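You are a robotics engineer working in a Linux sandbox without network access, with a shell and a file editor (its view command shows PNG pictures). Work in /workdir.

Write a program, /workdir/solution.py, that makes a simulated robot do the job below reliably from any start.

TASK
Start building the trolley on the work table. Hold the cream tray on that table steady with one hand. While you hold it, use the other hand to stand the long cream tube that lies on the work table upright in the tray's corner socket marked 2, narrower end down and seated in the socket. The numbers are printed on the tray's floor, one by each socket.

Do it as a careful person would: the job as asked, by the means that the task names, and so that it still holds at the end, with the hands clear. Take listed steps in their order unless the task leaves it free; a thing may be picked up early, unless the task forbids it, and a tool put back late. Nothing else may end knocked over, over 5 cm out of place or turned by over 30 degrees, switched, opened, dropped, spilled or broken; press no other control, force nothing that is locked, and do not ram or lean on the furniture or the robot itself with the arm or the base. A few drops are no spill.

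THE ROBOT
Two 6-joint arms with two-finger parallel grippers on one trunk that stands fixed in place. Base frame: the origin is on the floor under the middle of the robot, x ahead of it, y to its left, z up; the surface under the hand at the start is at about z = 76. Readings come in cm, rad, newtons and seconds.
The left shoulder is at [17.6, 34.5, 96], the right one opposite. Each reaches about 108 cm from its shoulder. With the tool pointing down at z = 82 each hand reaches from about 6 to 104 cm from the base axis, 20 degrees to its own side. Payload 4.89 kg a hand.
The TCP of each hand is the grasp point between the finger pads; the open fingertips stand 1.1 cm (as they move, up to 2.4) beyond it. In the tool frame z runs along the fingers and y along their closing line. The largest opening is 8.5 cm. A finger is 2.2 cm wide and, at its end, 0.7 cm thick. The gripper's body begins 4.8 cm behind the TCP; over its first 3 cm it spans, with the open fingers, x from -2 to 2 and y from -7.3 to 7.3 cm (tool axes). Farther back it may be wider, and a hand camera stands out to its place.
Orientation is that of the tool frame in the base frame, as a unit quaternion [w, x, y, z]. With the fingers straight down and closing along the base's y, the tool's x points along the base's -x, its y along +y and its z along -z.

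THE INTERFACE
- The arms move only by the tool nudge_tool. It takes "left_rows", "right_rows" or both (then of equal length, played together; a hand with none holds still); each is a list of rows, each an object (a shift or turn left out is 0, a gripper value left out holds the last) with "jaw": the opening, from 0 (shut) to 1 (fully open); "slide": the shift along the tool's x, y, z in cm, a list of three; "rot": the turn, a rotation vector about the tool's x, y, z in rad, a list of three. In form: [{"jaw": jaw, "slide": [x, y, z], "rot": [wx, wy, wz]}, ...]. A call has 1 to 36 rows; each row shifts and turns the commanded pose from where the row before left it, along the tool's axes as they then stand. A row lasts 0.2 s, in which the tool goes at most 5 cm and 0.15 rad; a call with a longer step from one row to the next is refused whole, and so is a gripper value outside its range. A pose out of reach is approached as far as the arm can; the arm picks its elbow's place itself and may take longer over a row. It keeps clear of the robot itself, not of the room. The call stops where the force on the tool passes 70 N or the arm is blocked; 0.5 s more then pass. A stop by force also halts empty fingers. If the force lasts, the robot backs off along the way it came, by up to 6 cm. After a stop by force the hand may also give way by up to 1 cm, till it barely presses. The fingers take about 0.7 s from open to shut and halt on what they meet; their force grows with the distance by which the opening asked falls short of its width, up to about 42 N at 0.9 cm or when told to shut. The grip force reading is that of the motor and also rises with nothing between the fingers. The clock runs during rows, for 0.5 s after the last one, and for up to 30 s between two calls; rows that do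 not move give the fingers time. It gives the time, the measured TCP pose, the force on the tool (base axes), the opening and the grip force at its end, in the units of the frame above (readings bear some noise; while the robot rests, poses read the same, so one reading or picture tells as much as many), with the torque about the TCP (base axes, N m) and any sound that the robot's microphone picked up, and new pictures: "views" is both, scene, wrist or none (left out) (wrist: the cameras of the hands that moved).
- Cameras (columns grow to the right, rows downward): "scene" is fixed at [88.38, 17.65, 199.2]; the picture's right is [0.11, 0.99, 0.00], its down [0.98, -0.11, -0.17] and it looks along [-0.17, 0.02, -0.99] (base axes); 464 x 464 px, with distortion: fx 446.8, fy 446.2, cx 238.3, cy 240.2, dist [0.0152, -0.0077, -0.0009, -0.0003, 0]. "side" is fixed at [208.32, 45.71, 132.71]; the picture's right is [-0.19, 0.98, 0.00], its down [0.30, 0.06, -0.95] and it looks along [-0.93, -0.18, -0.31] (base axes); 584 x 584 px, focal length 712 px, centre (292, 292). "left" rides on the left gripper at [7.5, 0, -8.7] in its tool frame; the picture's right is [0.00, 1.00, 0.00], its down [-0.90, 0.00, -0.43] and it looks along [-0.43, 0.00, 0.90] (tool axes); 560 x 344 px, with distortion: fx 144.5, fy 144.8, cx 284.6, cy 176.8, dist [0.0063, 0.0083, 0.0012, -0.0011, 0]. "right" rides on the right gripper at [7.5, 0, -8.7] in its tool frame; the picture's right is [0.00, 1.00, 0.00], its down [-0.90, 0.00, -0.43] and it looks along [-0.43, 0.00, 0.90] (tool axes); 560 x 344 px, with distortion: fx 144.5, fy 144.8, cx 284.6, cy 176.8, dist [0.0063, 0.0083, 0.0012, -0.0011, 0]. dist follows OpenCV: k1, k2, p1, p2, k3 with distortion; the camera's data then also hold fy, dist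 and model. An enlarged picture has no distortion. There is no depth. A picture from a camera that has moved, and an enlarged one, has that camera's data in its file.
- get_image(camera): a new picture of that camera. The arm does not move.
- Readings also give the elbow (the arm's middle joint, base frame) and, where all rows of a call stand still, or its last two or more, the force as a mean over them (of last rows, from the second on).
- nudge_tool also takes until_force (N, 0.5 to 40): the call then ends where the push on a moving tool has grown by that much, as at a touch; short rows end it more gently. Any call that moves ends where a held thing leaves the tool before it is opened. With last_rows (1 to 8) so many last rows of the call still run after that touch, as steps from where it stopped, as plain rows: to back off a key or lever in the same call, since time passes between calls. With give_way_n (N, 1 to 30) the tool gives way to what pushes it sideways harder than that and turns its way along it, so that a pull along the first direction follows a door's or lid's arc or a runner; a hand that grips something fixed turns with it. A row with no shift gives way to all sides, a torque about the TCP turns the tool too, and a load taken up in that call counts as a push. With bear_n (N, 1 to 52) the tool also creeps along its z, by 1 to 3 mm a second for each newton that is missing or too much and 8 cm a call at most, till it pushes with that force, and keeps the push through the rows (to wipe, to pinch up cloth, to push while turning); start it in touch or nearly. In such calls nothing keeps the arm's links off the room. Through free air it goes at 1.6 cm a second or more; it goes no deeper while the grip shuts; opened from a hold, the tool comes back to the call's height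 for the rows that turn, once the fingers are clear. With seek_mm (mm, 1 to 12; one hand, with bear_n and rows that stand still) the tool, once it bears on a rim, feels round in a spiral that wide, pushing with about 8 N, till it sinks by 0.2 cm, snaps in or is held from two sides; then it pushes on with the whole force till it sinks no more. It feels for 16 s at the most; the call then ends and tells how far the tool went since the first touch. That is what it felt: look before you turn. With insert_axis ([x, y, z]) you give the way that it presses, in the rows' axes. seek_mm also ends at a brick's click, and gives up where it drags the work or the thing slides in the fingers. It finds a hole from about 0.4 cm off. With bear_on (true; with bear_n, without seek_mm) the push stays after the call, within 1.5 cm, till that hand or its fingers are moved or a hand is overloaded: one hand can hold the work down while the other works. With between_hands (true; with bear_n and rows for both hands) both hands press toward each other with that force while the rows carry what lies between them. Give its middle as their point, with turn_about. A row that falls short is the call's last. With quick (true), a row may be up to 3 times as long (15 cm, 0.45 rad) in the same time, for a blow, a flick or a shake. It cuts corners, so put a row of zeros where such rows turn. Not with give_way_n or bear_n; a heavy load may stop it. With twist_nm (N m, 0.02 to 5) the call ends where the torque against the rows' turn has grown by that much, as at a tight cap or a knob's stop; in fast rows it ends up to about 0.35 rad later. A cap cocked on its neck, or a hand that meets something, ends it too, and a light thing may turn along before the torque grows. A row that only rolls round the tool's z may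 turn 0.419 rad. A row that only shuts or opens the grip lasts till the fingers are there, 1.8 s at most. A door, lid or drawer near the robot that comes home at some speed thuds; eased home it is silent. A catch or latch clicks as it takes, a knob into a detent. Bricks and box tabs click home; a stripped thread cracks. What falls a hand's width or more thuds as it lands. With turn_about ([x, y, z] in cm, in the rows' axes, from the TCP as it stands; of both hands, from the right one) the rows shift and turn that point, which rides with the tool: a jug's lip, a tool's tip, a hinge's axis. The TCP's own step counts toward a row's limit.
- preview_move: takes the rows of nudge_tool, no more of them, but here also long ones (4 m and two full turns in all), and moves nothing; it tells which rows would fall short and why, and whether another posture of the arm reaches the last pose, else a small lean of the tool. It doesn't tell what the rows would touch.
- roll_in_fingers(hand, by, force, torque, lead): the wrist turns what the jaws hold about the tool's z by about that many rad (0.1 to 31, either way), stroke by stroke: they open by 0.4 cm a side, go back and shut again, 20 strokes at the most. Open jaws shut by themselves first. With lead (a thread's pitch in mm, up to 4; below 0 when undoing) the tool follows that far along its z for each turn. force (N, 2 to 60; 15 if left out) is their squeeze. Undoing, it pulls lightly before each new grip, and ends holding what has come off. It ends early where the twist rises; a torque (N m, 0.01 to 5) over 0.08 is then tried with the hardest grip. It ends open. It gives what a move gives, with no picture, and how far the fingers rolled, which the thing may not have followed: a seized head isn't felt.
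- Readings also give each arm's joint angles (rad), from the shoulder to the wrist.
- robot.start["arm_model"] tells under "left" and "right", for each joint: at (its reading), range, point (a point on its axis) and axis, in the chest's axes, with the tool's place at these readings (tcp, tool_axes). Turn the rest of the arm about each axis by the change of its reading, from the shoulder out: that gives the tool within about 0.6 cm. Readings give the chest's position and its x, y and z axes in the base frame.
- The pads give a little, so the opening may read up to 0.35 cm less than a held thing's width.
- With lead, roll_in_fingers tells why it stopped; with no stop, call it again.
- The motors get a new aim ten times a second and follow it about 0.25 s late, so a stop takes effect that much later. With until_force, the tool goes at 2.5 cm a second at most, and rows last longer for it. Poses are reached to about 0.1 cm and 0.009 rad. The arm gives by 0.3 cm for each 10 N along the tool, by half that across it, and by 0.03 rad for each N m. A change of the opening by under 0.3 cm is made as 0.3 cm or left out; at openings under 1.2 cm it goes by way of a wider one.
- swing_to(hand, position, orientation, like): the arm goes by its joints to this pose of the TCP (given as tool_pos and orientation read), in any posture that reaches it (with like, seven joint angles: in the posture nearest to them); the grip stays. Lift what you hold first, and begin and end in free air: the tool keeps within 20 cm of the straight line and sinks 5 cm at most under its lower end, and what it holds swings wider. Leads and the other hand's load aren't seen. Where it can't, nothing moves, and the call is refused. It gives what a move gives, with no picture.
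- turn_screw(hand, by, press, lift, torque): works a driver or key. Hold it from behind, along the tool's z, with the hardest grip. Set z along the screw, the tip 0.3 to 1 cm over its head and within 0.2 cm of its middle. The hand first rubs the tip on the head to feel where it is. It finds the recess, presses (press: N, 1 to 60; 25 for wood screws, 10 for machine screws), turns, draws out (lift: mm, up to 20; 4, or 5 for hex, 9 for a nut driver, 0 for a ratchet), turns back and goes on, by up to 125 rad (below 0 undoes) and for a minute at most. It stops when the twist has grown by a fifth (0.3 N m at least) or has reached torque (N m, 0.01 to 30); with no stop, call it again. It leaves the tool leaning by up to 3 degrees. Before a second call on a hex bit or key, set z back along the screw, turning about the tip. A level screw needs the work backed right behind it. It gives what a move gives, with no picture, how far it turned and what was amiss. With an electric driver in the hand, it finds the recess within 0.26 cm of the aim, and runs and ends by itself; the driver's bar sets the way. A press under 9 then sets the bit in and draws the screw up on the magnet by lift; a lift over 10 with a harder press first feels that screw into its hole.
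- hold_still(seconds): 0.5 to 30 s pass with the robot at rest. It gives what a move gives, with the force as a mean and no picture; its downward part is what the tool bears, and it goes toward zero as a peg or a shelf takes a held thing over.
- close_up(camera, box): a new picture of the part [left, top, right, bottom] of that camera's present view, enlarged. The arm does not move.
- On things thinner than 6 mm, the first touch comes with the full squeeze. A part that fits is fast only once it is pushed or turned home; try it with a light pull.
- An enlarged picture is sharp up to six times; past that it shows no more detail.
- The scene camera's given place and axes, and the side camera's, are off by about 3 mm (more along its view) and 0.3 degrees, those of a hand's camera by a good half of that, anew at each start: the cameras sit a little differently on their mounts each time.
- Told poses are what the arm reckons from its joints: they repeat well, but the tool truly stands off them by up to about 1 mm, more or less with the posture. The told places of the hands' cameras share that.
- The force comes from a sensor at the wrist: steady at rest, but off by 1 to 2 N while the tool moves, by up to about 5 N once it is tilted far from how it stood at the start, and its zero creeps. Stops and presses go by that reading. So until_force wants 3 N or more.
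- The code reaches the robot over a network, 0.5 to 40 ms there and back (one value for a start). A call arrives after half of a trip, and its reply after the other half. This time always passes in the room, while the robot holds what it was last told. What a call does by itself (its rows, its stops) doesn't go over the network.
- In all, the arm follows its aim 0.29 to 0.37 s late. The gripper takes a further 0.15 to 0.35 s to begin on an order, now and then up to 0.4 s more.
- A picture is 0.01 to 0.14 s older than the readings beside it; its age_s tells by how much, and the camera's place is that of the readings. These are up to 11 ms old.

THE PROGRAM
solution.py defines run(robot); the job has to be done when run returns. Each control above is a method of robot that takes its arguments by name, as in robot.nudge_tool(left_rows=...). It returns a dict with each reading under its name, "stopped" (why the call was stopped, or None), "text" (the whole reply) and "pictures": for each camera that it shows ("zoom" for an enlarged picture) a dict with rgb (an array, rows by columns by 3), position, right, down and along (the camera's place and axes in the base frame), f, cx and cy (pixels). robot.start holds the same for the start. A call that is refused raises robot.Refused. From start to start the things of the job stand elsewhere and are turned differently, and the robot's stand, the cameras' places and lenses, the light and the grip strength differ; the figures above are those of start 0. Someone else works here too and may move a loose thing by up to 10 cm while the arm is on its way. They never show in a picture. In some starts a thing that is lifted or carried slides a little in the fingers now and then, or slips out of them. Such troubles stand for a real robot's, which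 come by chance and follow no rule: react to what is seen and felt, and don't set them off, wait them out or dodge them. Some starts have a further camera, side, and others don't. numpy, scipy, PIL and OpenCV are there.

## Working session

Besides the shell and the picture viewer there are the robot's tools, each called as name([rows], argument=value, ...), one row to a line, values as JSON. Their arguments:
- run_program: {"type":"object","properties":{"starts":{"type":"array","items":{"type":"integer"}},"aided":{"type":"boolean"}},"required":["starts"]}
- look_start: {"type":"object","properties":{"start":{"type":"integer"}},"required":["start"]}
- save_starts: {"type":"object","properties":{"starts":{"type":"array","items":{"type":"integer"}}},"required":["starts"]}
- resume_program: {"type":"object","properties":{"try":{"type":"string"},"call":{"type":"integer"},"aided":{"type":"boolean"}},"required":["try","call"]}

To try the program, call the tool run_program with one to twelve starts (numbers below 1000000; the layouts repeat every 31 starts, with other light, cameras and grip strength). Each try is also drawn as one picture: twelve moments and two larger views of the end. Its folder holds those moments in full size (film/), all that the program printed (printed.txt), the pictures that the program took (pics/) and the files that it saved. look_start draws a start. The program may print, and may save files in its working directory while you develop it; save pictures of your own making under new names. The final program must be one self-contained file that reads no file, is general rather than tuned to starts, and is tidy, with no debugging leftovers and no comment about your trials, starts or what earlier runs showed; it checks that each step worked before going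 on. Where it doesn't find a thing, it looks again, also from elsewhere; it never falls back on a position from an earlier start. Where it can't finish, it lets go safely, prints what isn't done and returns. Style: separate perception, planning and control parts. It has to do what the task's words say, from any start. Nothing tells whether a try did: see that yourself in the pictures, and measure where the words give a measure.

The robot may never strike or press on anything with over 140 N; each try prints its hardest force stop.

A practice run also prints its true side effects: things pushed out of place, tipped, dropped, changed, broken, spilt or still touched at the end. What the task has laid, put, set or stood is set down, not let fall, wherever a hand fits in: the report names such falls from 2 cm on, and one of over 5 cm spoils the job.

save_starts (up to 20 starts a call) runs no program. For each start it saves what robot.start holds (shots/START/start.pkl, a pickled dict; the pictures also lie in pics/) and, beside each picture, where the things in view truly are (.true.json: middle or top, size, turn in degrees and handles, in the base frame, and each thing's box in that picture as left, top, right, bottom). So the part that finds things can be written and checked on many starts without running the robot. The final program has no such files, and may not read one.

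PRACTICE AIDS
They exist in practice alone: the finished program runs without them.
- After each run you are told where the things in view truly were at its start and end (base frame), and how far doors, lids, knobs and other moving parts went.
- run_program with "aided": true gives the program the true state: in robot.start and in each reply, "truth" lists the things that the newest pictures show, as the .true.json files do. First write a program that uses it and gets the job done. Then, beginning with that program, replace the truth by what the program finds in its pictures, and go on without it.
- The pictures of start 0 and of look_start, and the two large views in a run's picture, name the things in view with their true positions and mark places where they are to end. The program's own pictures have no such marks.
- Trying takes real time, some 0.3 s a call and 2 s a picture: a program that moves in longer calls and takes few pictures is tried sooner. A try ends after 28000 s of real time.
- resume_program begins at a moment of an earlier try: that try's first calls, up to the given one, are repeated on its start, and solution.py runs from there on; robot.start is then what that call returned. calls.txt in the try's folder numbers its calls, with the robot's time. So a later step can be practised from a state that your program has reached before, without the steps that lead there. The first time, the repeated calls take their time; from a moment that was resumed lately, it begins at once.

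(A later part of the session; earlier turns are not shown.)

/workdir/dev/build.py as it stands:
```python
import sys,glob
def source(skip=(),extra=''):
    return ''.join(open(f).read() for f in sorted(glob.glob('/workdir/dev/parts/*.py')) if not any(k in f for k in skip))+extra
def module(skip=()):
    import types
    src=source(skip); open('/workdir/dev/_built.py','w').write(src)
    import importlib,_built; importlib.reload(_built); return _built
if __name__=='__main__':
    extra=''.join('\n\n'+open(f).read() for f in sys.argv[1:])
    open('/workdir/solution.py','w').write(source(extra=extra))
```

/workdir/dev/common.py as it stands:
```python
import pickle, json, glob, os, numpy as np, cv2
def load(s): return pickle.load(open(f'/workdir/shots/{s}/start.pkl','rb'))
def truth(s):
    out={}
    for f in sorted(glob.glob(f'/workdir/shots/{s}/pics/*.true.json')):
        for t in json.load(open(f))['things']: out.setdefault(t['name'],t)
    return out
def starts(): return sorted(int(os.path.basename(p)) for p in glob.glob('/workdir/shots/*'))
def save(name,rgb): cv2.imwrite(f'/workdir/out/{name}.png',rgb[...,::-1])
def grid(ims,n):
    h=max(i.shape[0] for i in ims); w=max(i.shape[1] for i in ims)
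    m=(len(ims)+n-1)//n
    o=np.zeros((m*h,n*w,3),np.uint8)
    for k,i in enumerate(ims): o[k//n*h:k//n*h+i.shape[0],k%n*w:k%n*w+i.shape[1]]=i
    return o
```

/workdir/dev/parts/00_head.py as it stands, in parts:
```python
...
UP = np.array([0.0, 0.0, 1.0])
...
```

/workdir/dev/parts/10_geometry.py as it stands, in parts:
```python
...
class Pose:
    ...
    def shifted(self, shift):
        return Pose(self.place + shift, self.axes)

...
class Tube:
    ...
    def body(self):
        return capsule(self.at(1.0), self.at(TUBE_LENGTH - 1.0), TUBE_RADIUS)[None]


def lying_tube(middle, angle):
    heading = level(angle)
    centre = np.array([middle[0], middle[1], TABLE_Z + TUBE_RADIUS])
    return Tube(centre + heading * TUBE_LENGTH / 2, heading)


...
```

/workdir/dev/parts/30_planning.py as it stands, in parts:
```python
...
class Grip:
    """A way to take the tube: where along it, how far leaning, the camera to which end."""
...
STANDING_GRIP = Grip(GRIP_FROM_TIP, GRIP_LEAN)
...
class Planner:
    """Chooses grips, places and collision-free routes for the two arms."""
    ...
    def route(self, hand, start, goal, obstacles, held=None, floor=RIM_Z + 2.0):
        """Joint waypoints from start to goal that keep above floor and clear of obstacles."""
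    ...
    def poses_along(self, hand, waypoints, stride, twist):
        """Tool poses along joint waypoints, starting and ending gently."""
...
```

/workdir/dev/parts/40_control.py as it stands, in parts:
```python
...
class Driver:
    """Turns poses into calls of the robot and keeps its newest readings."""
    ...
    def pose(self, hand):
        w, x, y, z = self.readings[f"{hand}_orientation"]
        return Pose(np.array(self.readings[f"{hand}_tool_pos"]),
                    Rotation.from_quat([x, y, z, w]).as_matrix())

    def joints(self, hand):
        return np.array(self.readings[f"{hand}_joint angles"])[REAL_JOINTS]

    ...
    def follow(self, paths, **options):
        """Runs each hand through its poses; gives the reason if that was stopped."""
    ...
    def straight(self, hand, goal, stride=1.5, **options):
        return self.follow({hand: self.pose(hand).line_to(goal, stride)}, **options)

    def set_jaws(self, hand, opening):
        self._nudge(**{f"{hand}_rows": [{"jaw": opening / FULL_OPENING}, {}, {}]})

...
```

View /workdir/out/z.png

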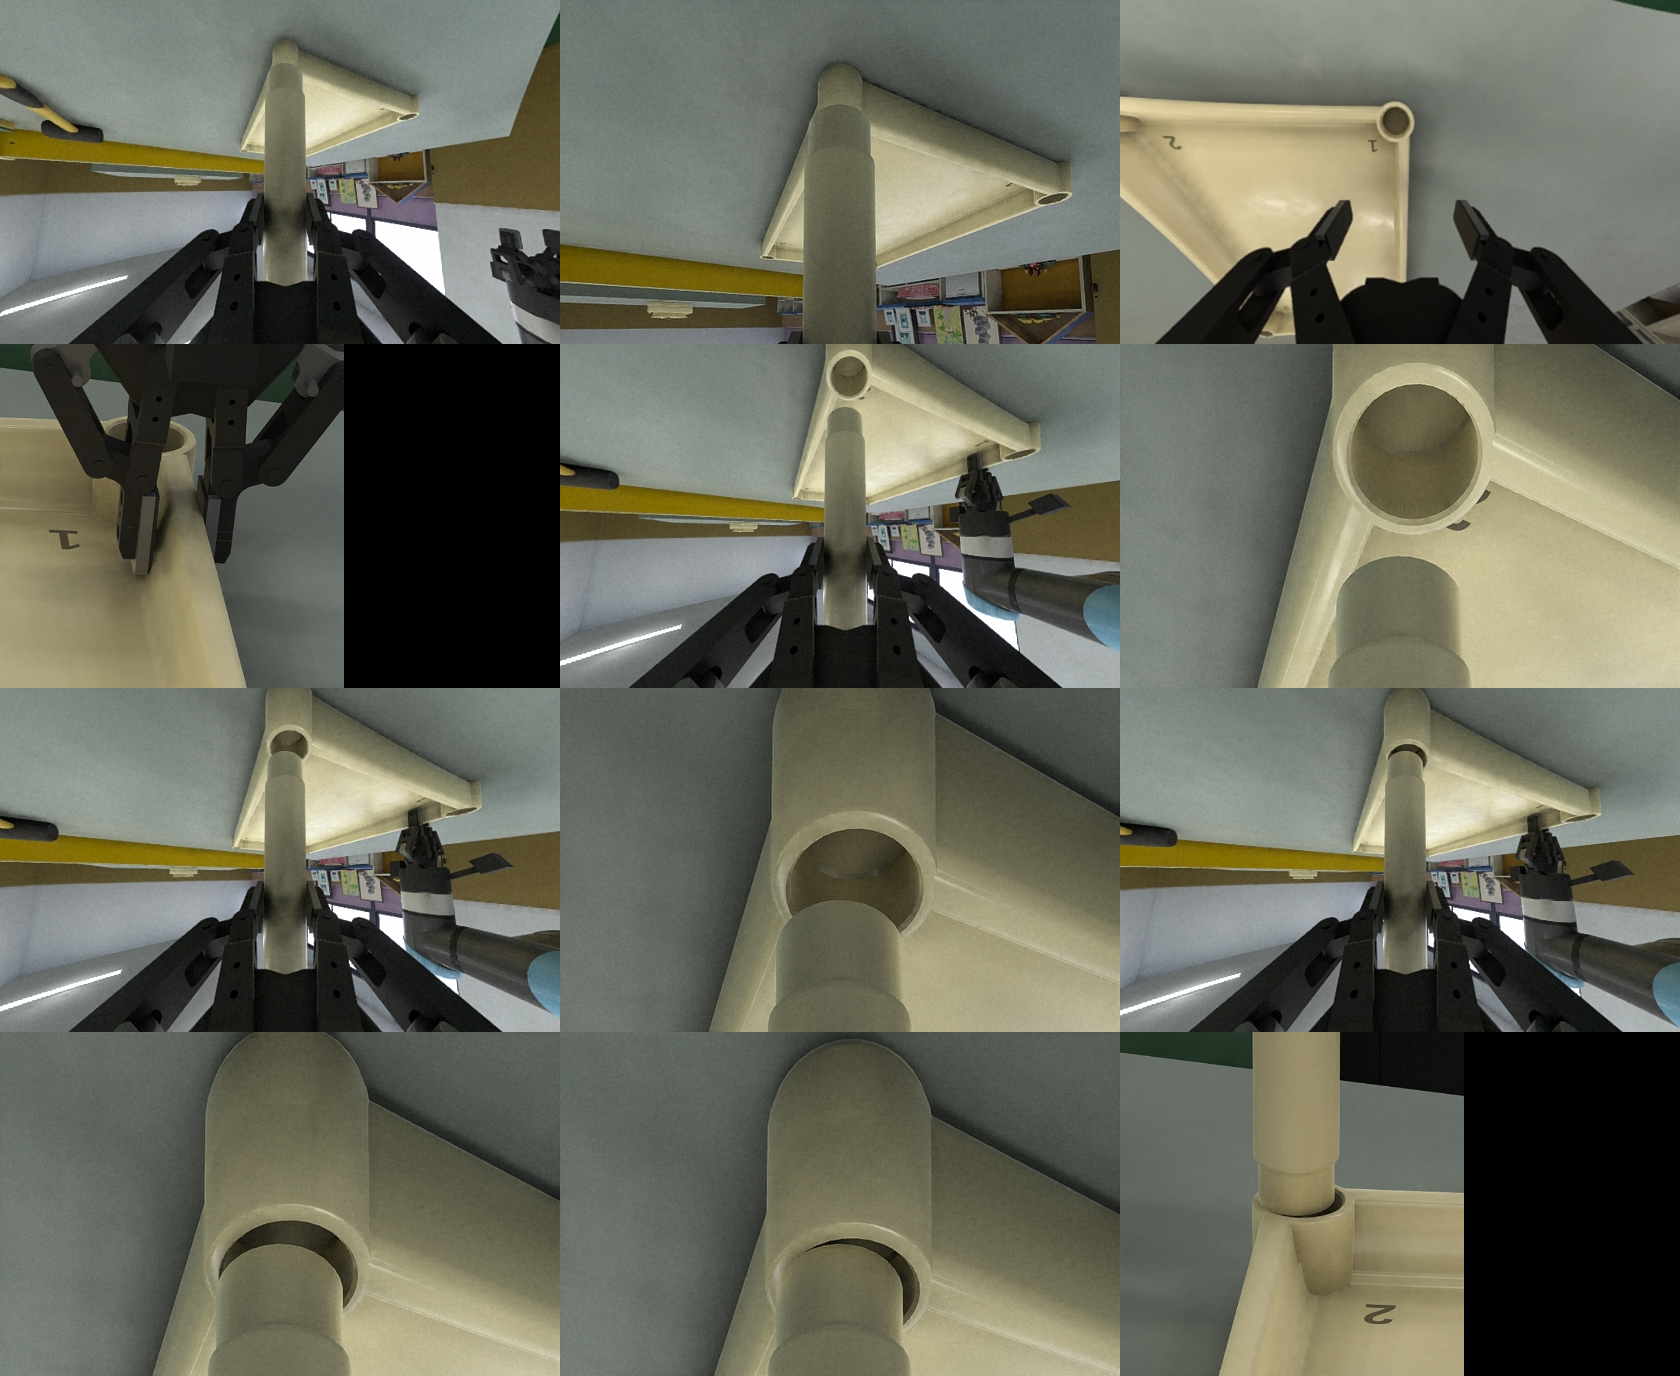

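```bash
cd /workdir/dev; cat > exp2.py <<'E'
def run(robot):
    D=Driver(robot); P=Planner(robot.start); h='right'
    def tube_now():
        r=robot.get_image(camera='scene'); return {x['name']:x for x in r['truth']}['trolley post']
    def log(tag):
        r=D.readings; print(tag,'t',r['t'],r[h+'_tool_pos'],'w',r[h+'_grip_width'],r[h+'_gripper_force'],(r['stopped'] or '')[:60])
    def go(goal):
        w=P.route(h,D.joints(h),P.arms[h].joints(goal),P.arms['left'].body(D.joints('left'))); D.follow({h:P.poses_along(h,w,4,.12)})
    head=np.radians(146)
    for grip in (Grip(17.,0.),Grip(17.,0.),STANDING_GRIP,STANDING_GRIP):
        for k in range(3):
            t=tube_now(); y=np.radians(t['yaw']-90)
            if np.cos(y-head)<0: y+=np.pi
            tube=lying_tube(t['centre'],y); g=grip.pose(tube); go(g.shifted(9*UP)); D.straight(h,g.shifted(3*UP))
            if np.linalg.norm(np.array(tube_now()['centre'])-tube.middle)<.5: break
            D.straight(h,g.shifted(9*UP))
        print(grip,t['centre'],t['yaw'])
        D.straight(h,g,0.5,until_force=8); D.set_jaws(h,0); log('shut')
        for goal in (g.shifted(9*UP),g.shifted(9*UP+12*tube.heading),g.shifted(9*UP),g.shifted(.1*UP)):
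            st=D.straight(h,goal); log('  move')
            if st: break
        D.set_jaws(h,8.5); D.straight(h,D.pose(h).shifted((88-D.pose(h).place[2])*UP))
E
python3 build.py exp2.py
```

```text
(no output)
```

run_program(starts=[12,20], aided=true)

```text
start 12: the program ran to its end; ended at 65 s after 42 calls; force stops 0; side effects: none; picture: runs/007_start12/film.png
truly, at the start (base frame, cm): base tray middle [75.8, 35.6, 78.3], turned -65.0 degrees; trolley post middle [75.2, -15.1, 77.7], turned -124.0 degrees; base tray socket number 2 top [59.9, 10.2, 78.5], turned -65.0 degrees
truly, at the end (base frame, cm): base tray middle [75.8, 35.6, 78.3], turned -65.0 degrees; trolley post middle [74.9, -15.0, 77.8], turned -124.0 degrees; base tray socket number 2 top [59.9, 10.2, 78.5], turned -65.0 degrees
Grip(from_tip=17.0, lean=0.0, camera_to=1) [75.2, -15.1, 77.7] -124.0
shut t 8.4 [75.1, -15.11, 78.64] w 3.45 24.6 
  move t 10.5 [75.27, -15.11, 87.81] w 3.45 24.4 
  move t 12.9 [65.2, -8.44, 87.73] w 3.45 24.9 
  move t 15.4 [75.16, -15.03, 87.81] w 3.45 24.7 
  move t 17.2 [75.12, -15.03, 78.89] w 3.45 24.5 
Grip(from_tip=17.0, lean=0.0, camera_to=1) [75.2, -15.1, 77.7] -123.0
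shut t 28.1 [75.25, -15.15, 78.7] w 3.45 24.7 
  move t 30.1 [75.13, -15.09, 87.77] w 3.45 24.7 
  move t 32.4 [65.13, -8.61, 87.73] w 3.45 24.9 
  move t 34.6 [75.2, -15.18, 87.74] w 3.45 24.9 
  move t 36.5 [75.17, -15.05, 78.87] w 3.45 24.8 
Grip(from_tip=12.0, lean=np.float64(0.5235987755982988), camera_to=1) [75.1, -15.0, 77.7] -123.0
shut t 48.0 [70.91, -12.34, 78.77] w 3.45 24.7 
  move t 49.5 [70.92, -12.22, 87.03] w 0.0 14.8 stopped in row 6 (right hand): the held thing left the tool;
Grip(from_tip=12.0, lean=np.float64(0.5235987755982988), camera_to=1) [74.9, -15.2, 77.8] -124.0
shut t 59.9 [70.78, -12.4, 78.76] w 3.48 25.1 
  move t 61.3 [70.72, -12.4, 85.89] w 0.0 2.1 stopped in row 5 (right hand): the held thing left the tool;

start 20: the program ran to its end; ended at 63 s after 44 calls; force stops 0; side effects: none; picture: runs/007_start20/film.png
truly, at the start (base frame, cm): base tray middle [87.9, 31.5, 78.3], turned -40.0 degrees; trolley post middle [80.2, -15.1, 77.7], turned -124.0 degrees; base tray socket number 2 top [84.6, 1.7, 78.5], turned -40.0 degrees
truly, at the end (base frame, cm): base tray middle [87.9, 31.5, 78.3], turned -40.0 degrees; trolley post middle [76.2, -5.8, 77.8], turned -149.0 degrees; base tray socket number 2 top [84.6, 1.7, 78.5], turned -40.0 degrees
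Grip(from_tip=17.0, lean=0.0, camera_to=1) [74.7, -6.8, 77.8] -149.0
shut t 13.5 [74.69, -6.82, 78.78] w 3.48 32.4 
  move t 15.4 [74.68, -6.83, 87.65] w 3.48 33.0 
  move t 17.9 [68.51, 3.56, 87.75] w 3.48 32.5 
  move t 20.3 [74.68, -6.82, 87.86] w 3.48 32.1 
  move t 22.4 [74.7, -6.8, 78.82] w 3.48 32.8 
Grip(from_tip=17.0, lean=0.0, camera_to=1) [76.2, -6.0, 77.8] -149.0
shut t 33.4 [76.23, -5.95, 78.78] w 3.43 33.1 
  move t 34.8 [76.19, -6.03, 85.56] w 0.0 26.1 stopped in row 5 (right hand): the held thing left the tool;
Grip(from_tip=12.0, lean=np.float64(0.5235987755982988), camera_to=1) [76.2, -6.0, 77.8] -149.0
shut t 46.0 [73.64, -1.71, 78.7] w 3.43 32.4 
  move t 47.4 [73.63, -1.7, 84.54] w 0.0 17.5 stopped in row 5 (right hand): the held thing left the tool;
Grip(from_tip=12.0, lean=np.float64(0.5235987755982988), camera_to=1) [76.2, -5.9, 77.8] -149.0
shut t 58.0 [73.65, -1.68, 78.81] w 3.43 32.6 
  move t 59.4 [73.63, -1.57, 85.1] w 0.0 26.4 stopped in row 5 (right hand): the held thing left the tool;
```

```bash
cd /workdir/dev; cat ../runs/007_start20/calls.txt | tr '\n' ';'; cat > exp3.py <<'E'
import pickle
def run(robot):
    D=Driver(robot); h='right'; ims=[]
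    c=robot.get_image(camera='side')['pictures']['side']
    def snap():
        p=D.pose(h).place
        d=p-c['position']; z=d@c['along']; u=c['cx']+c['f']*(d@c['right'])/z; v=c['cy']+c['f']*(d@c['down'])/z; k=c['f']*6/z
        r=robot.close_up(camera='side',box=[int(u-k),int(v-k),int(u+k),int(v+k)]); t={x['name']:x for x in r['truth']}.get('trolley post')
        r=D.readings; print('t',r['t'],r[h+'_tool_pos'],'F',r[h+'_wrist_force'],'w',r[h+'_grip_width'],r[h+'_gripper_force'],(r['stopped'] or '')[:60],t and (t['centre'],t['yaw'],t['tilt'],t['foot_top_z']))
    snap()
    for k in range(10):
        D.straight(h,D.pose(h).shifted(1.0*UP),1.5); snap()
E
python3 build.py exp3.py
```

```text
1 0.1 s get_image;2 2.6 s nudge_tool;3 4.1 s nudge_tool;4 4.2 s get_image;5 5.7 s nudge_tool;6 5.7 s get_image;7 7.6 s nudge_tool;8 9.3 s nudge_tool;9 9.3 s get_image;10 11.2 s nudge_tool;11 13.5 s nudge_tool;12 15.4 s nudge_tool;13 17.9 s nudge_tool;14 20.3 s nudge_tool;15 22.4 s nudge_tool;16 24.3 s nudge_tool;17 26.4 s nudge_tool;18 26.4 s get_image;19 27.7 s nudge_tool;20 29.2 s nudge_tool;21 29.2 s get_image;22 31.1 s nudge_tool;23 33.4 s nudge_tool;24 34.8 s nudge_tool;25 37.1 s nudge_tool;26 38.2 s nudge_tool;27 38.2 s get_image;28 40.3 s nudge_tool;29 41.8 s nudge_tool;30 41.8 s get_image;31 43.9 s nudge_tool;32 46.0 s nudge_tool;33 47.4 s nudge_tool;34 49.7 s nudge_tool;35 51.0 s nudge_tool;36 51.0 s get_image;37 52.3 s nudge_tool;38 54.0 s nudge_tool;39 54.0 s get_image;40 55.9 s nudge_tool;41 58.0 s nudge_tool;42 59.4 s nudge_tool;43 61.7 s nudge_tool;44 62.8 s nudge_tool;
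```

resume_program(try="007_start20", call=32, aided=true)

```text
start 20: the program ran to its end; ended at 55 s after 22 calls; force stops 0; side effects: post is still touched; picture: runs/008_start20/film.png
truly, at the start (base frame, cm): base tray middle [87.9, 31.5, 78.3], turned -40.0 degrees; trolley post middle [80.2, -15.1, 77.7], turned -124.0 degrees; base tray socket number 2 top [84.6, 1.7, 78.5], turned -40.0 degrees
truly, at the end (base frame, cm): base tray middle [87.9, 31.5, 78.3], turned -40.0 degrees; trolley post middle [76.2, -5.9, 85.7], turned -149.0 degrees; base tray socket number 2 top [84.6, 1.7, 78.5], turned -40.0 degrees
t 46.0 [73.65, -1.69, 78.7] F [-0.5, 1.9, 1.6] w 3.43 33.4  ([76.2, -6.0, 77.7], -149.0, 90, [75.3, 80.2])
t 47.0 [73.63, -1.72, 79.73] F [-1.3, 1.5, 0.0] w 3.48 0.0  ([76.2, -5.9, 77.7], -149.0, 90, [75.3, 80.2])
t 47.9 [73.61, -1.71, 80.74] F [-1.3, 1.0, 0.9] w 3.32 1.5  ([76.2, -5.9, 77.7], -149.0, 90, [75.3, 80.2])
t 48.8 [73.6, -1.7, 81.72] F [-0.2, 1.5, -0.1] w 3.23 32.8  ([76.1, -5.9, 78.7], -149.0, 90, [76.2, 81.2])
t 49.7 [73.6, -1.7, 82.75] F [-0.5, 0.8, 0.1] w 3.23 33.4  ([76.1, -5.9, 79.7], -149.0, 90, [77.2, 82.3])
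t 50.7 [73.68, -1.74, 83.72] F [-0.4, 1.0, -0.3] w 3.23 32.5  ([76.2, -5.9, 80.7], -149.0, 90, [78.2, 83.2])
t 51.6 [73.61, -1.7, 84.69] F [-0.5, 0.7, 0.4] w 3.23 32.9  ([76.2, -5.9, 81.7], -149.0, 90, [79.1, 84.2])
t 52.5 [73.62, -1.71, 85.73] F [0.2, 1.1, 0.4] w 3.23 32.8  ([76.1, -5.9, 82.7], -149.0, 90, [80.1, 85.2])
t 53.5 [73.61, -1.7, 86.72] F [-1.3, 1.5, -0.4] w 3.23 33.0  ([76.1, -5.9, 83.7], -149.0, 90, [81.1, 86.2])
t 54.4 [73.62, -1.7, 87.69] F [-0.4, 1.5, 0.5] w 3.23 33.2  ([76.1, -5.9, 84.7], -149.0, 90, [82.1, 87.2])
t 55.3 [73.59, -1.69, 88.7] F [-0.3, 1.2, -0.3] w 3.23 32.5  ([76.1, -5.9, 85.7], -149.0, 90, [83.1, 88.3])
```

```bash
cd /workdir/dev; cat > meas.py <<'E'
from common import *
from scipy import ndimage
import matplotlib; matplotlib.use('Agg')
import matplotlib.pyplot as plt
E
python3 meas.py; cat > meas.py <<'E'
from common import *
from scipy import ndimage
def cam(i):
    c=json.load(open(f'/workdir/runs/003_start0/pics/{i:03d}_zoom.json')); c={k:np.array(v) for k,v in c.items()}; c['rgb']=cv2.imread(f'/workdir/runs/003_start0/pics/{i:03d}_zoom.png')[...,::-1].astype(float); return c
def samp(c,P):
    d=P-c['position']; z=d@c['along']; u=c['cx']+c['f']*(d@c['right'])/z; v=c['cy']+c['f']*(d@c['down'])/z
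    return np.stack([ndimage.map_coordinates(c['rgb'][...,k],[v-.5,u-.5],order=1) for k in range(3)],-1)
def rect(c,o,yaw,half=6,res=50):
    g=np.arange(-half*res,half*res)/res; ex=np.array([np.cos(yaw),np.sin(yaw),0]); ey=np.array([-ex[1],ex[0],0])
    P=np.array(o)+g[None,:,None]*ex-g[:,None,None]*ey
    return samp(c,P)
ims=[]
for i,o,y in((5,(74.0,14.1,80.5),-6),(3,(106.8,10.6,80.5),-6),(1,(58.2,-7,77.75),146)):
    im=rect(cam(i),o,np.radians(y)); im=np.clip((im-60)*1.8,0,255).astype(np.uint8).copy()
    for k in range(0,600,50): cv2.line(im,(k,0),(k,8),(255,0,0)); cv2.line(im,(0,k),(8,k),(255,0,0))
    ims.append(im)
    g=im.mean(-1)
    if i==5:
        for name,prof in(('row',g[295:305].mean(0)),('col',g[:,295:305].mean(1)),('wallrow',g[30:100].mean(0)),('wallcol',g[:,520:590].mean(1))):
            d=ndimage.gaussian_filter1d(prof,1.2,order=1); pk=[k for k in range(3,597) if abs(d[k])>1.8 and abs(d[k])==np.abs(d[k-3:k+4]).max()]
            print(name,[(round((k-300)/50,2),round(d[k])) for k in pk])
    if i==1:
        for name,prof in(('body',g[:,50:200].mean(1)),('spig',g[:,345:400].mean(1)),('along',g[280:320].mean(0)),('edge',g[205:222].mean(0))):
            d=ndimage.gaussian_filter1d(prof,1.2,order=1); pk=[k for k in range(3,597) if abs(d[k])>3 and abs(d[k])==np.abs(d[k-3:k+4]).max()]
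            print(name,[(round((k-300)/50,2),round(d[k])) for k in pk])
save('z',grid(ims,3))
E
python3 meas.py
```

```text
row [(-2.0, 29), (-1.66, -22), (-1.54, -15), (-1.32, -13), (-0.86, 5), (1.62, 13), (1.7, 14), (2.06, -16), (2.36, -17)]
col [(-5.78, 44), (-1.9, -3), (-1.74, 18), (-1.56, 3), (-1.36, -22), (-1.26, -28), (1.48, -2), (1.6, -2), (1.84, 18), (1.98, 13), (2.08, 13), (2.26, 8), (2.42, -32)]
wallrow [(-1.54, 27), (-1.36, 4), (-1.2, 7), (-1.1, -5), (-0.86, 9), (-0.76, -9), (-0.4, -4), (-0.3, -4), (0.48, -2), (0.78, 3), (1.18, -4)]
wallcol [(-5.78, 56), (-0.48, 3), (-0.2, 3), (0.72, 4), (0.84, 2), (1.4, 2), (1.62, -8), (1.8, -3), (1.94, -29)]
body [(-2.04, 24), (1.38, -4), (1.6, -26)]
spig [(-1.86, 22), (1.4, -27)]
along [(0.52, -7), (0.64, 4), (2.54, -36)]
edge [(0.5, -6), (2.5, -11)]Traceback (most recent call last):
  File "/workdir/dev/meas.py", line 3, in <module>
    import matplotlib; matplotlib.use('Agg')
    ^^^^^^^^^^^^^^^^^
ModuleNotFoundError: No module named 'matplotlib'
```

View /workdir/out/z.png

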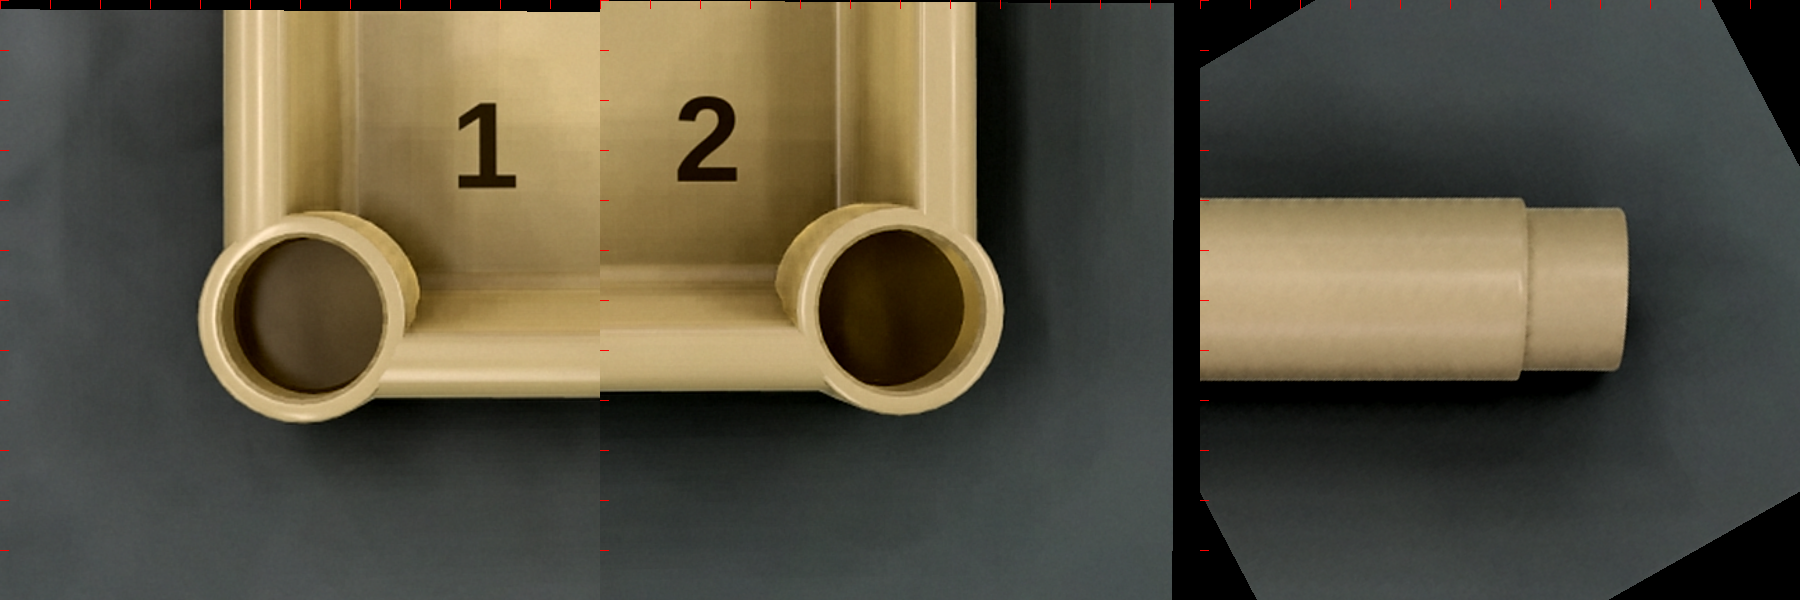

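```bash
cd /workdir; ls; ls dev dev/parts runs; cat dev/common.py dev/build.py; cat dev/parts/00_head.py dev/parts/10_geometry.py
```

```text
dev
out
pics
runs
shots
solution.py
start0
dev:
_built.py
build.py
common.py
exp1.py
exp2.py
exp3.py
feas.py
kin0.py
meas.py
parts
pr.py
t_plan.py

dev/parts:
00_head.py
10_geometry.py
30_planning.py
40_control.py

runs:
003_start0
004_start24
005_start0
005_start28
005_start55
006_start12
006_start20
006_start26
007_start12
007_start20
008_start20
import pickle, json, glob, os, numpy as np, cv2
def load(s): return pickle.load(open(f'/workdir/shots/{s}/start.pkl','rb'))
def truth(s):
    out={}
    for f in sorted(glob.glob(f'/workdir/shots/{s}/pics/*.true.json')):
        for t in json.load(open(f))['things']: out.setdefault(t['name'],t)
    return out
def starts(): return sorted(int(os.path.basename(p)) for p in glob.glob('/workdir/shots/*'))
def save(name,rgb): cv2.imwrite(f'/workdir/out/{name}.png',rgb[...,::-1])
def grid(ims,n):
    h=max(i.shape[0] for i in ims); w=max(i.shape[1] for i in ims)
    m=(len(ims)+n-1)//n
    o=np.zeros((m*h,n*w,3),np.uint8)
    for k,i in enumerate(ims): o[k//n*h:k//n*h+i.shape[0],k%n*w:k%n*w+i.shape[1]]=i
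    return o
import sys,glob
def source(skip=(),extra=''):
    return ''.join(open(f).read() for f in sorted(glob.glob('/workdir/dev/parts/*.py')) if not any(k in f for k in skip))+extra
def module(skip=()):
    import types
    src=source(skip); open('/workdir/dev/_built.py','w').write(src)
    import importlib,_built; importlib.reload(_built); return _built
if __name__=='__main__':
    extra=''.join('\n\n'+open(f).read() for f in sys.argv[1:])
    open('/workdir/solution.py','w').write(source(extra=extra))
"""Stand the trolley's tube in socket 2 of its tray while the other hand holds the tray.

The file has five parts: geometry, perception, planning, control and the job itself.
Lengths are in cm, angles in rad, forces in N, and places in the robot's base frame.
"""
import itertools
from dataclasses import dataclass, replace

import cv2
import numpy as np
from scipy import ndimage
from scipy.optimize import least_squares
from scipy.spatial.transform import Rotation

HANDS = ("left", "right")
UP = np.array([0.0, 0.0, 1.0])
WANTED_SOCKET = 2

TABLE_Z = 76.0
TUBE_LENGTH = 34.0
TUBE_RADIUS = 1.75
SPIGOT_LENGTH = 2.0
SPIGOT_RADIUS = 1.55
SOCKET_GRID = (16.5, 25.0)      # half distances between the sockets
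SOCKET_RADIUS = 2.1
BORE_RADIUS = 1.6
RIM_Z = TABLE_Z + 4.5
WALL_MIDDLE = 0.9               # how far a wall's middle stands outside the socket grid
FULL_OPENING = 8.5


class Trouble(Exception):
    """A step did not work; the message says what was seen or felt."""


# ======================================================================================
# Geometry
# ======================================================================================

def unit(vector):
    return vector / np.linalg.norm(vector)


def level(angle):
    """The horizontal unit vector with this azimuth."""
    return np.array([np.cos(angle), np.sin(angle), 0.0])


def azimuth(vector):
    return float(np.arctan2(vector[1], vector[0]))


def angle_between(a, b):
    return float(np.arccos(np.clip(unit(a) @ unit(b), -1.0, 1.0)))


def turn_matrix(rotation_vector):
    return Rotation.from_rotvec(rotation_vector).as_matrix()


def turn_onto(a, b):
    """The least rotation that takes the direction a to the direction b."""
    axis = np.cross(a, b)
    size = np.linalg.norm(axis)
    return np.eye(3) if size < 1e-9 else turn_matrix(axis / size * angle_between(a, b))


def segment_distances(a0, a1, b0, b1):
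    """The distance of every segment a0-a1 from every segment b0-b1."""
    u, v = (a1 - a0)[:, None], (b1 - b0)[None]
    w = a0[:, None] - b0[None]
    uu, vv, uv = (u * u).sum(-1) + 1e-9, (v * v).sum(-1) + 1e-9, (u * v).sum(-1)
    uw, vw = (u * w).sum(-1), (v * w).sum(-1)
    s = np.clip((uv * vw - vv * uw) / (uu * vv - uv * uv + 1e-9), 0, 1)
    t = np.clip((uv * s + vw) / vv, 0, 1)
    s = np.clip((uv * t - uw) / uu, 0, 1)
    return np.linalg.norm(w + s[..., None] * u - t[..., None] * v, axis=-1)


def capsule_gap(first, second):
    """The least gap between two sets of capsules, each a row of end, end, radius."""
    distances = segment_distances(first[:, :3], first[:, 3:6], second[:, :3], second[:, 3:6])
    return float((distances - first[:, 6, None] - second[None, :, 6]).min())


def capsule(a, b, radius):
    return np.concatenate([a, b, [radius]])


@dataclass(frozen=True, eq=False)
class Pose:
    """A place and a rotation matrix whose columns are the tool's axes."""
    place: np.ndarray
    axes: np.ndarray

    def shifted(self, shift):
        return Pose(self.place + shift, self.axes)

    def turned(self, turn, about):
        return Pose(about + turn @ (self.place - about), turn @ self.axes)

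    def step_to(self, other):
        """The shift and the rotation vector, both in this pose's axes, that lead to other."""
        return (self.axes.T @ (other.place - self.place),
                Rotation.from_matrix(self.axes.T @ other.axes).as_rotvec())

    def line_to(self, other, stride):
        """Poses along the straight line to other, no more than stride apart."""
        shift, turn = self.step_to(other)
        count = int(max(np.linalg.norm(shift) / stride, np.linalg.norm(turn) / 0.08)) + 1
        return [Pose(self.place + self.axes @ shift * k, self.axes @ turn_matrix(turn * k))
                for k in np.arange(1, count + 1) / count]


@dataclass(frozen=True, eq=False)
class Tube:
    """The middle of the tube's narrow end, and the direction in which that end points."""
    tip: np.ndarray
    heading: np.ndarray

    def at(self, distance):
        """The point on the axis at this distance from the tip."""
        return self.tip - distance * self.heading

    @property
    def middle(self):
        return self.at(TUBE_LENGTH / 2)

    def flipped(self):
        return Tube(self.at(TUBE_LENGTH), -self.heading)

    def seen_from(self, pose):
        return Tube(pose.axes.T @ (self.tip - pose.place), pose.axes.T @ self.heading)

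    def carried_by(self, pose):
        return Tube(pose.place + pose.axes @ self.tip, pose.axes @ self.heading)

    def distance_to(self, other):
        """How far the end that differs most lies from the other tube's."""
        return max(np.linalg.norm(self.at(d) - other.at(d)) for d in (0, TUBE_LENGTH))

    def body(self):
        return capsule(self.at(1.0), self.at(TUBE_LENGTH - 1.0), TUBE_RADIUS)[None]


def lying_tube(middle, angle):
    heading = level(angle)
    centre = np.array([middle[0], middle[1], TABLE_Z + TUBE_RADIUS])
    return Tube(centre + heading * TUBE_LENGTH / 2, heading)


@dataclass(frozen=True, eq=False)
class Tray:
    """The tray's middle at rim height, its turn, and which corner is the wanted socket."""
    middle: np.ndarray
    yaw: float
    wanted: int = 0

    CORNER_SIGNS = np.array([[1, -1], [1, 1], [-1, 1], [-1, -1]])

    @property
    def axes(self):
        return np.column_stack([level(self.yaw), level(self.yaw + np.pi / 2), UP])

    def outward(self, local):
        """Base-frame places of points given in the tray's own axes, from the rim down."""
        return self.middle + np.asarray(local, float) @ self.axes.T

    @property
    def corners(self):
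        return self.outward(np.c_[self.CORNER_SIGNS * SOCKET_GRID, np.zeros(4)])

    @property
    def socket(self):
        return self.corners[self.wanted]

    def moved(self, shift, turn=0.0):
        return replace(self, middle=self.middle + [shift[0], shift[1], 0.0], yaw=self.yaw + turn)

    def distance_to(self, other):
        return float(np.linalg.norm(self.corners - other.corners, axis=1).max())

    def distance_outside(self, points):
        """How far points lie outside the tray's outline, seen from above; negative inside."""
        excess = np.abs(((points - self.middle) @ self.axes)[..., :2]) - SOCKET_GRID
        outside = np.linalg.norm(np.maximum(excess, 0), axis=-1)
        return outside + np.minimum(excess.max(-1), 0) - SOCKET_RADIUS

    def walls(self):
        """The four walls as capsules that reach up to the rim."""
        ends = self.outward(np.c_[self.CORNER_SIGNS * np.add(SOCKET_GRID, 0.4), [-1.7] * 4])
        return np.array([capsule(ends[k - 1], ends[k], 1.7) for k in range(4)])
```

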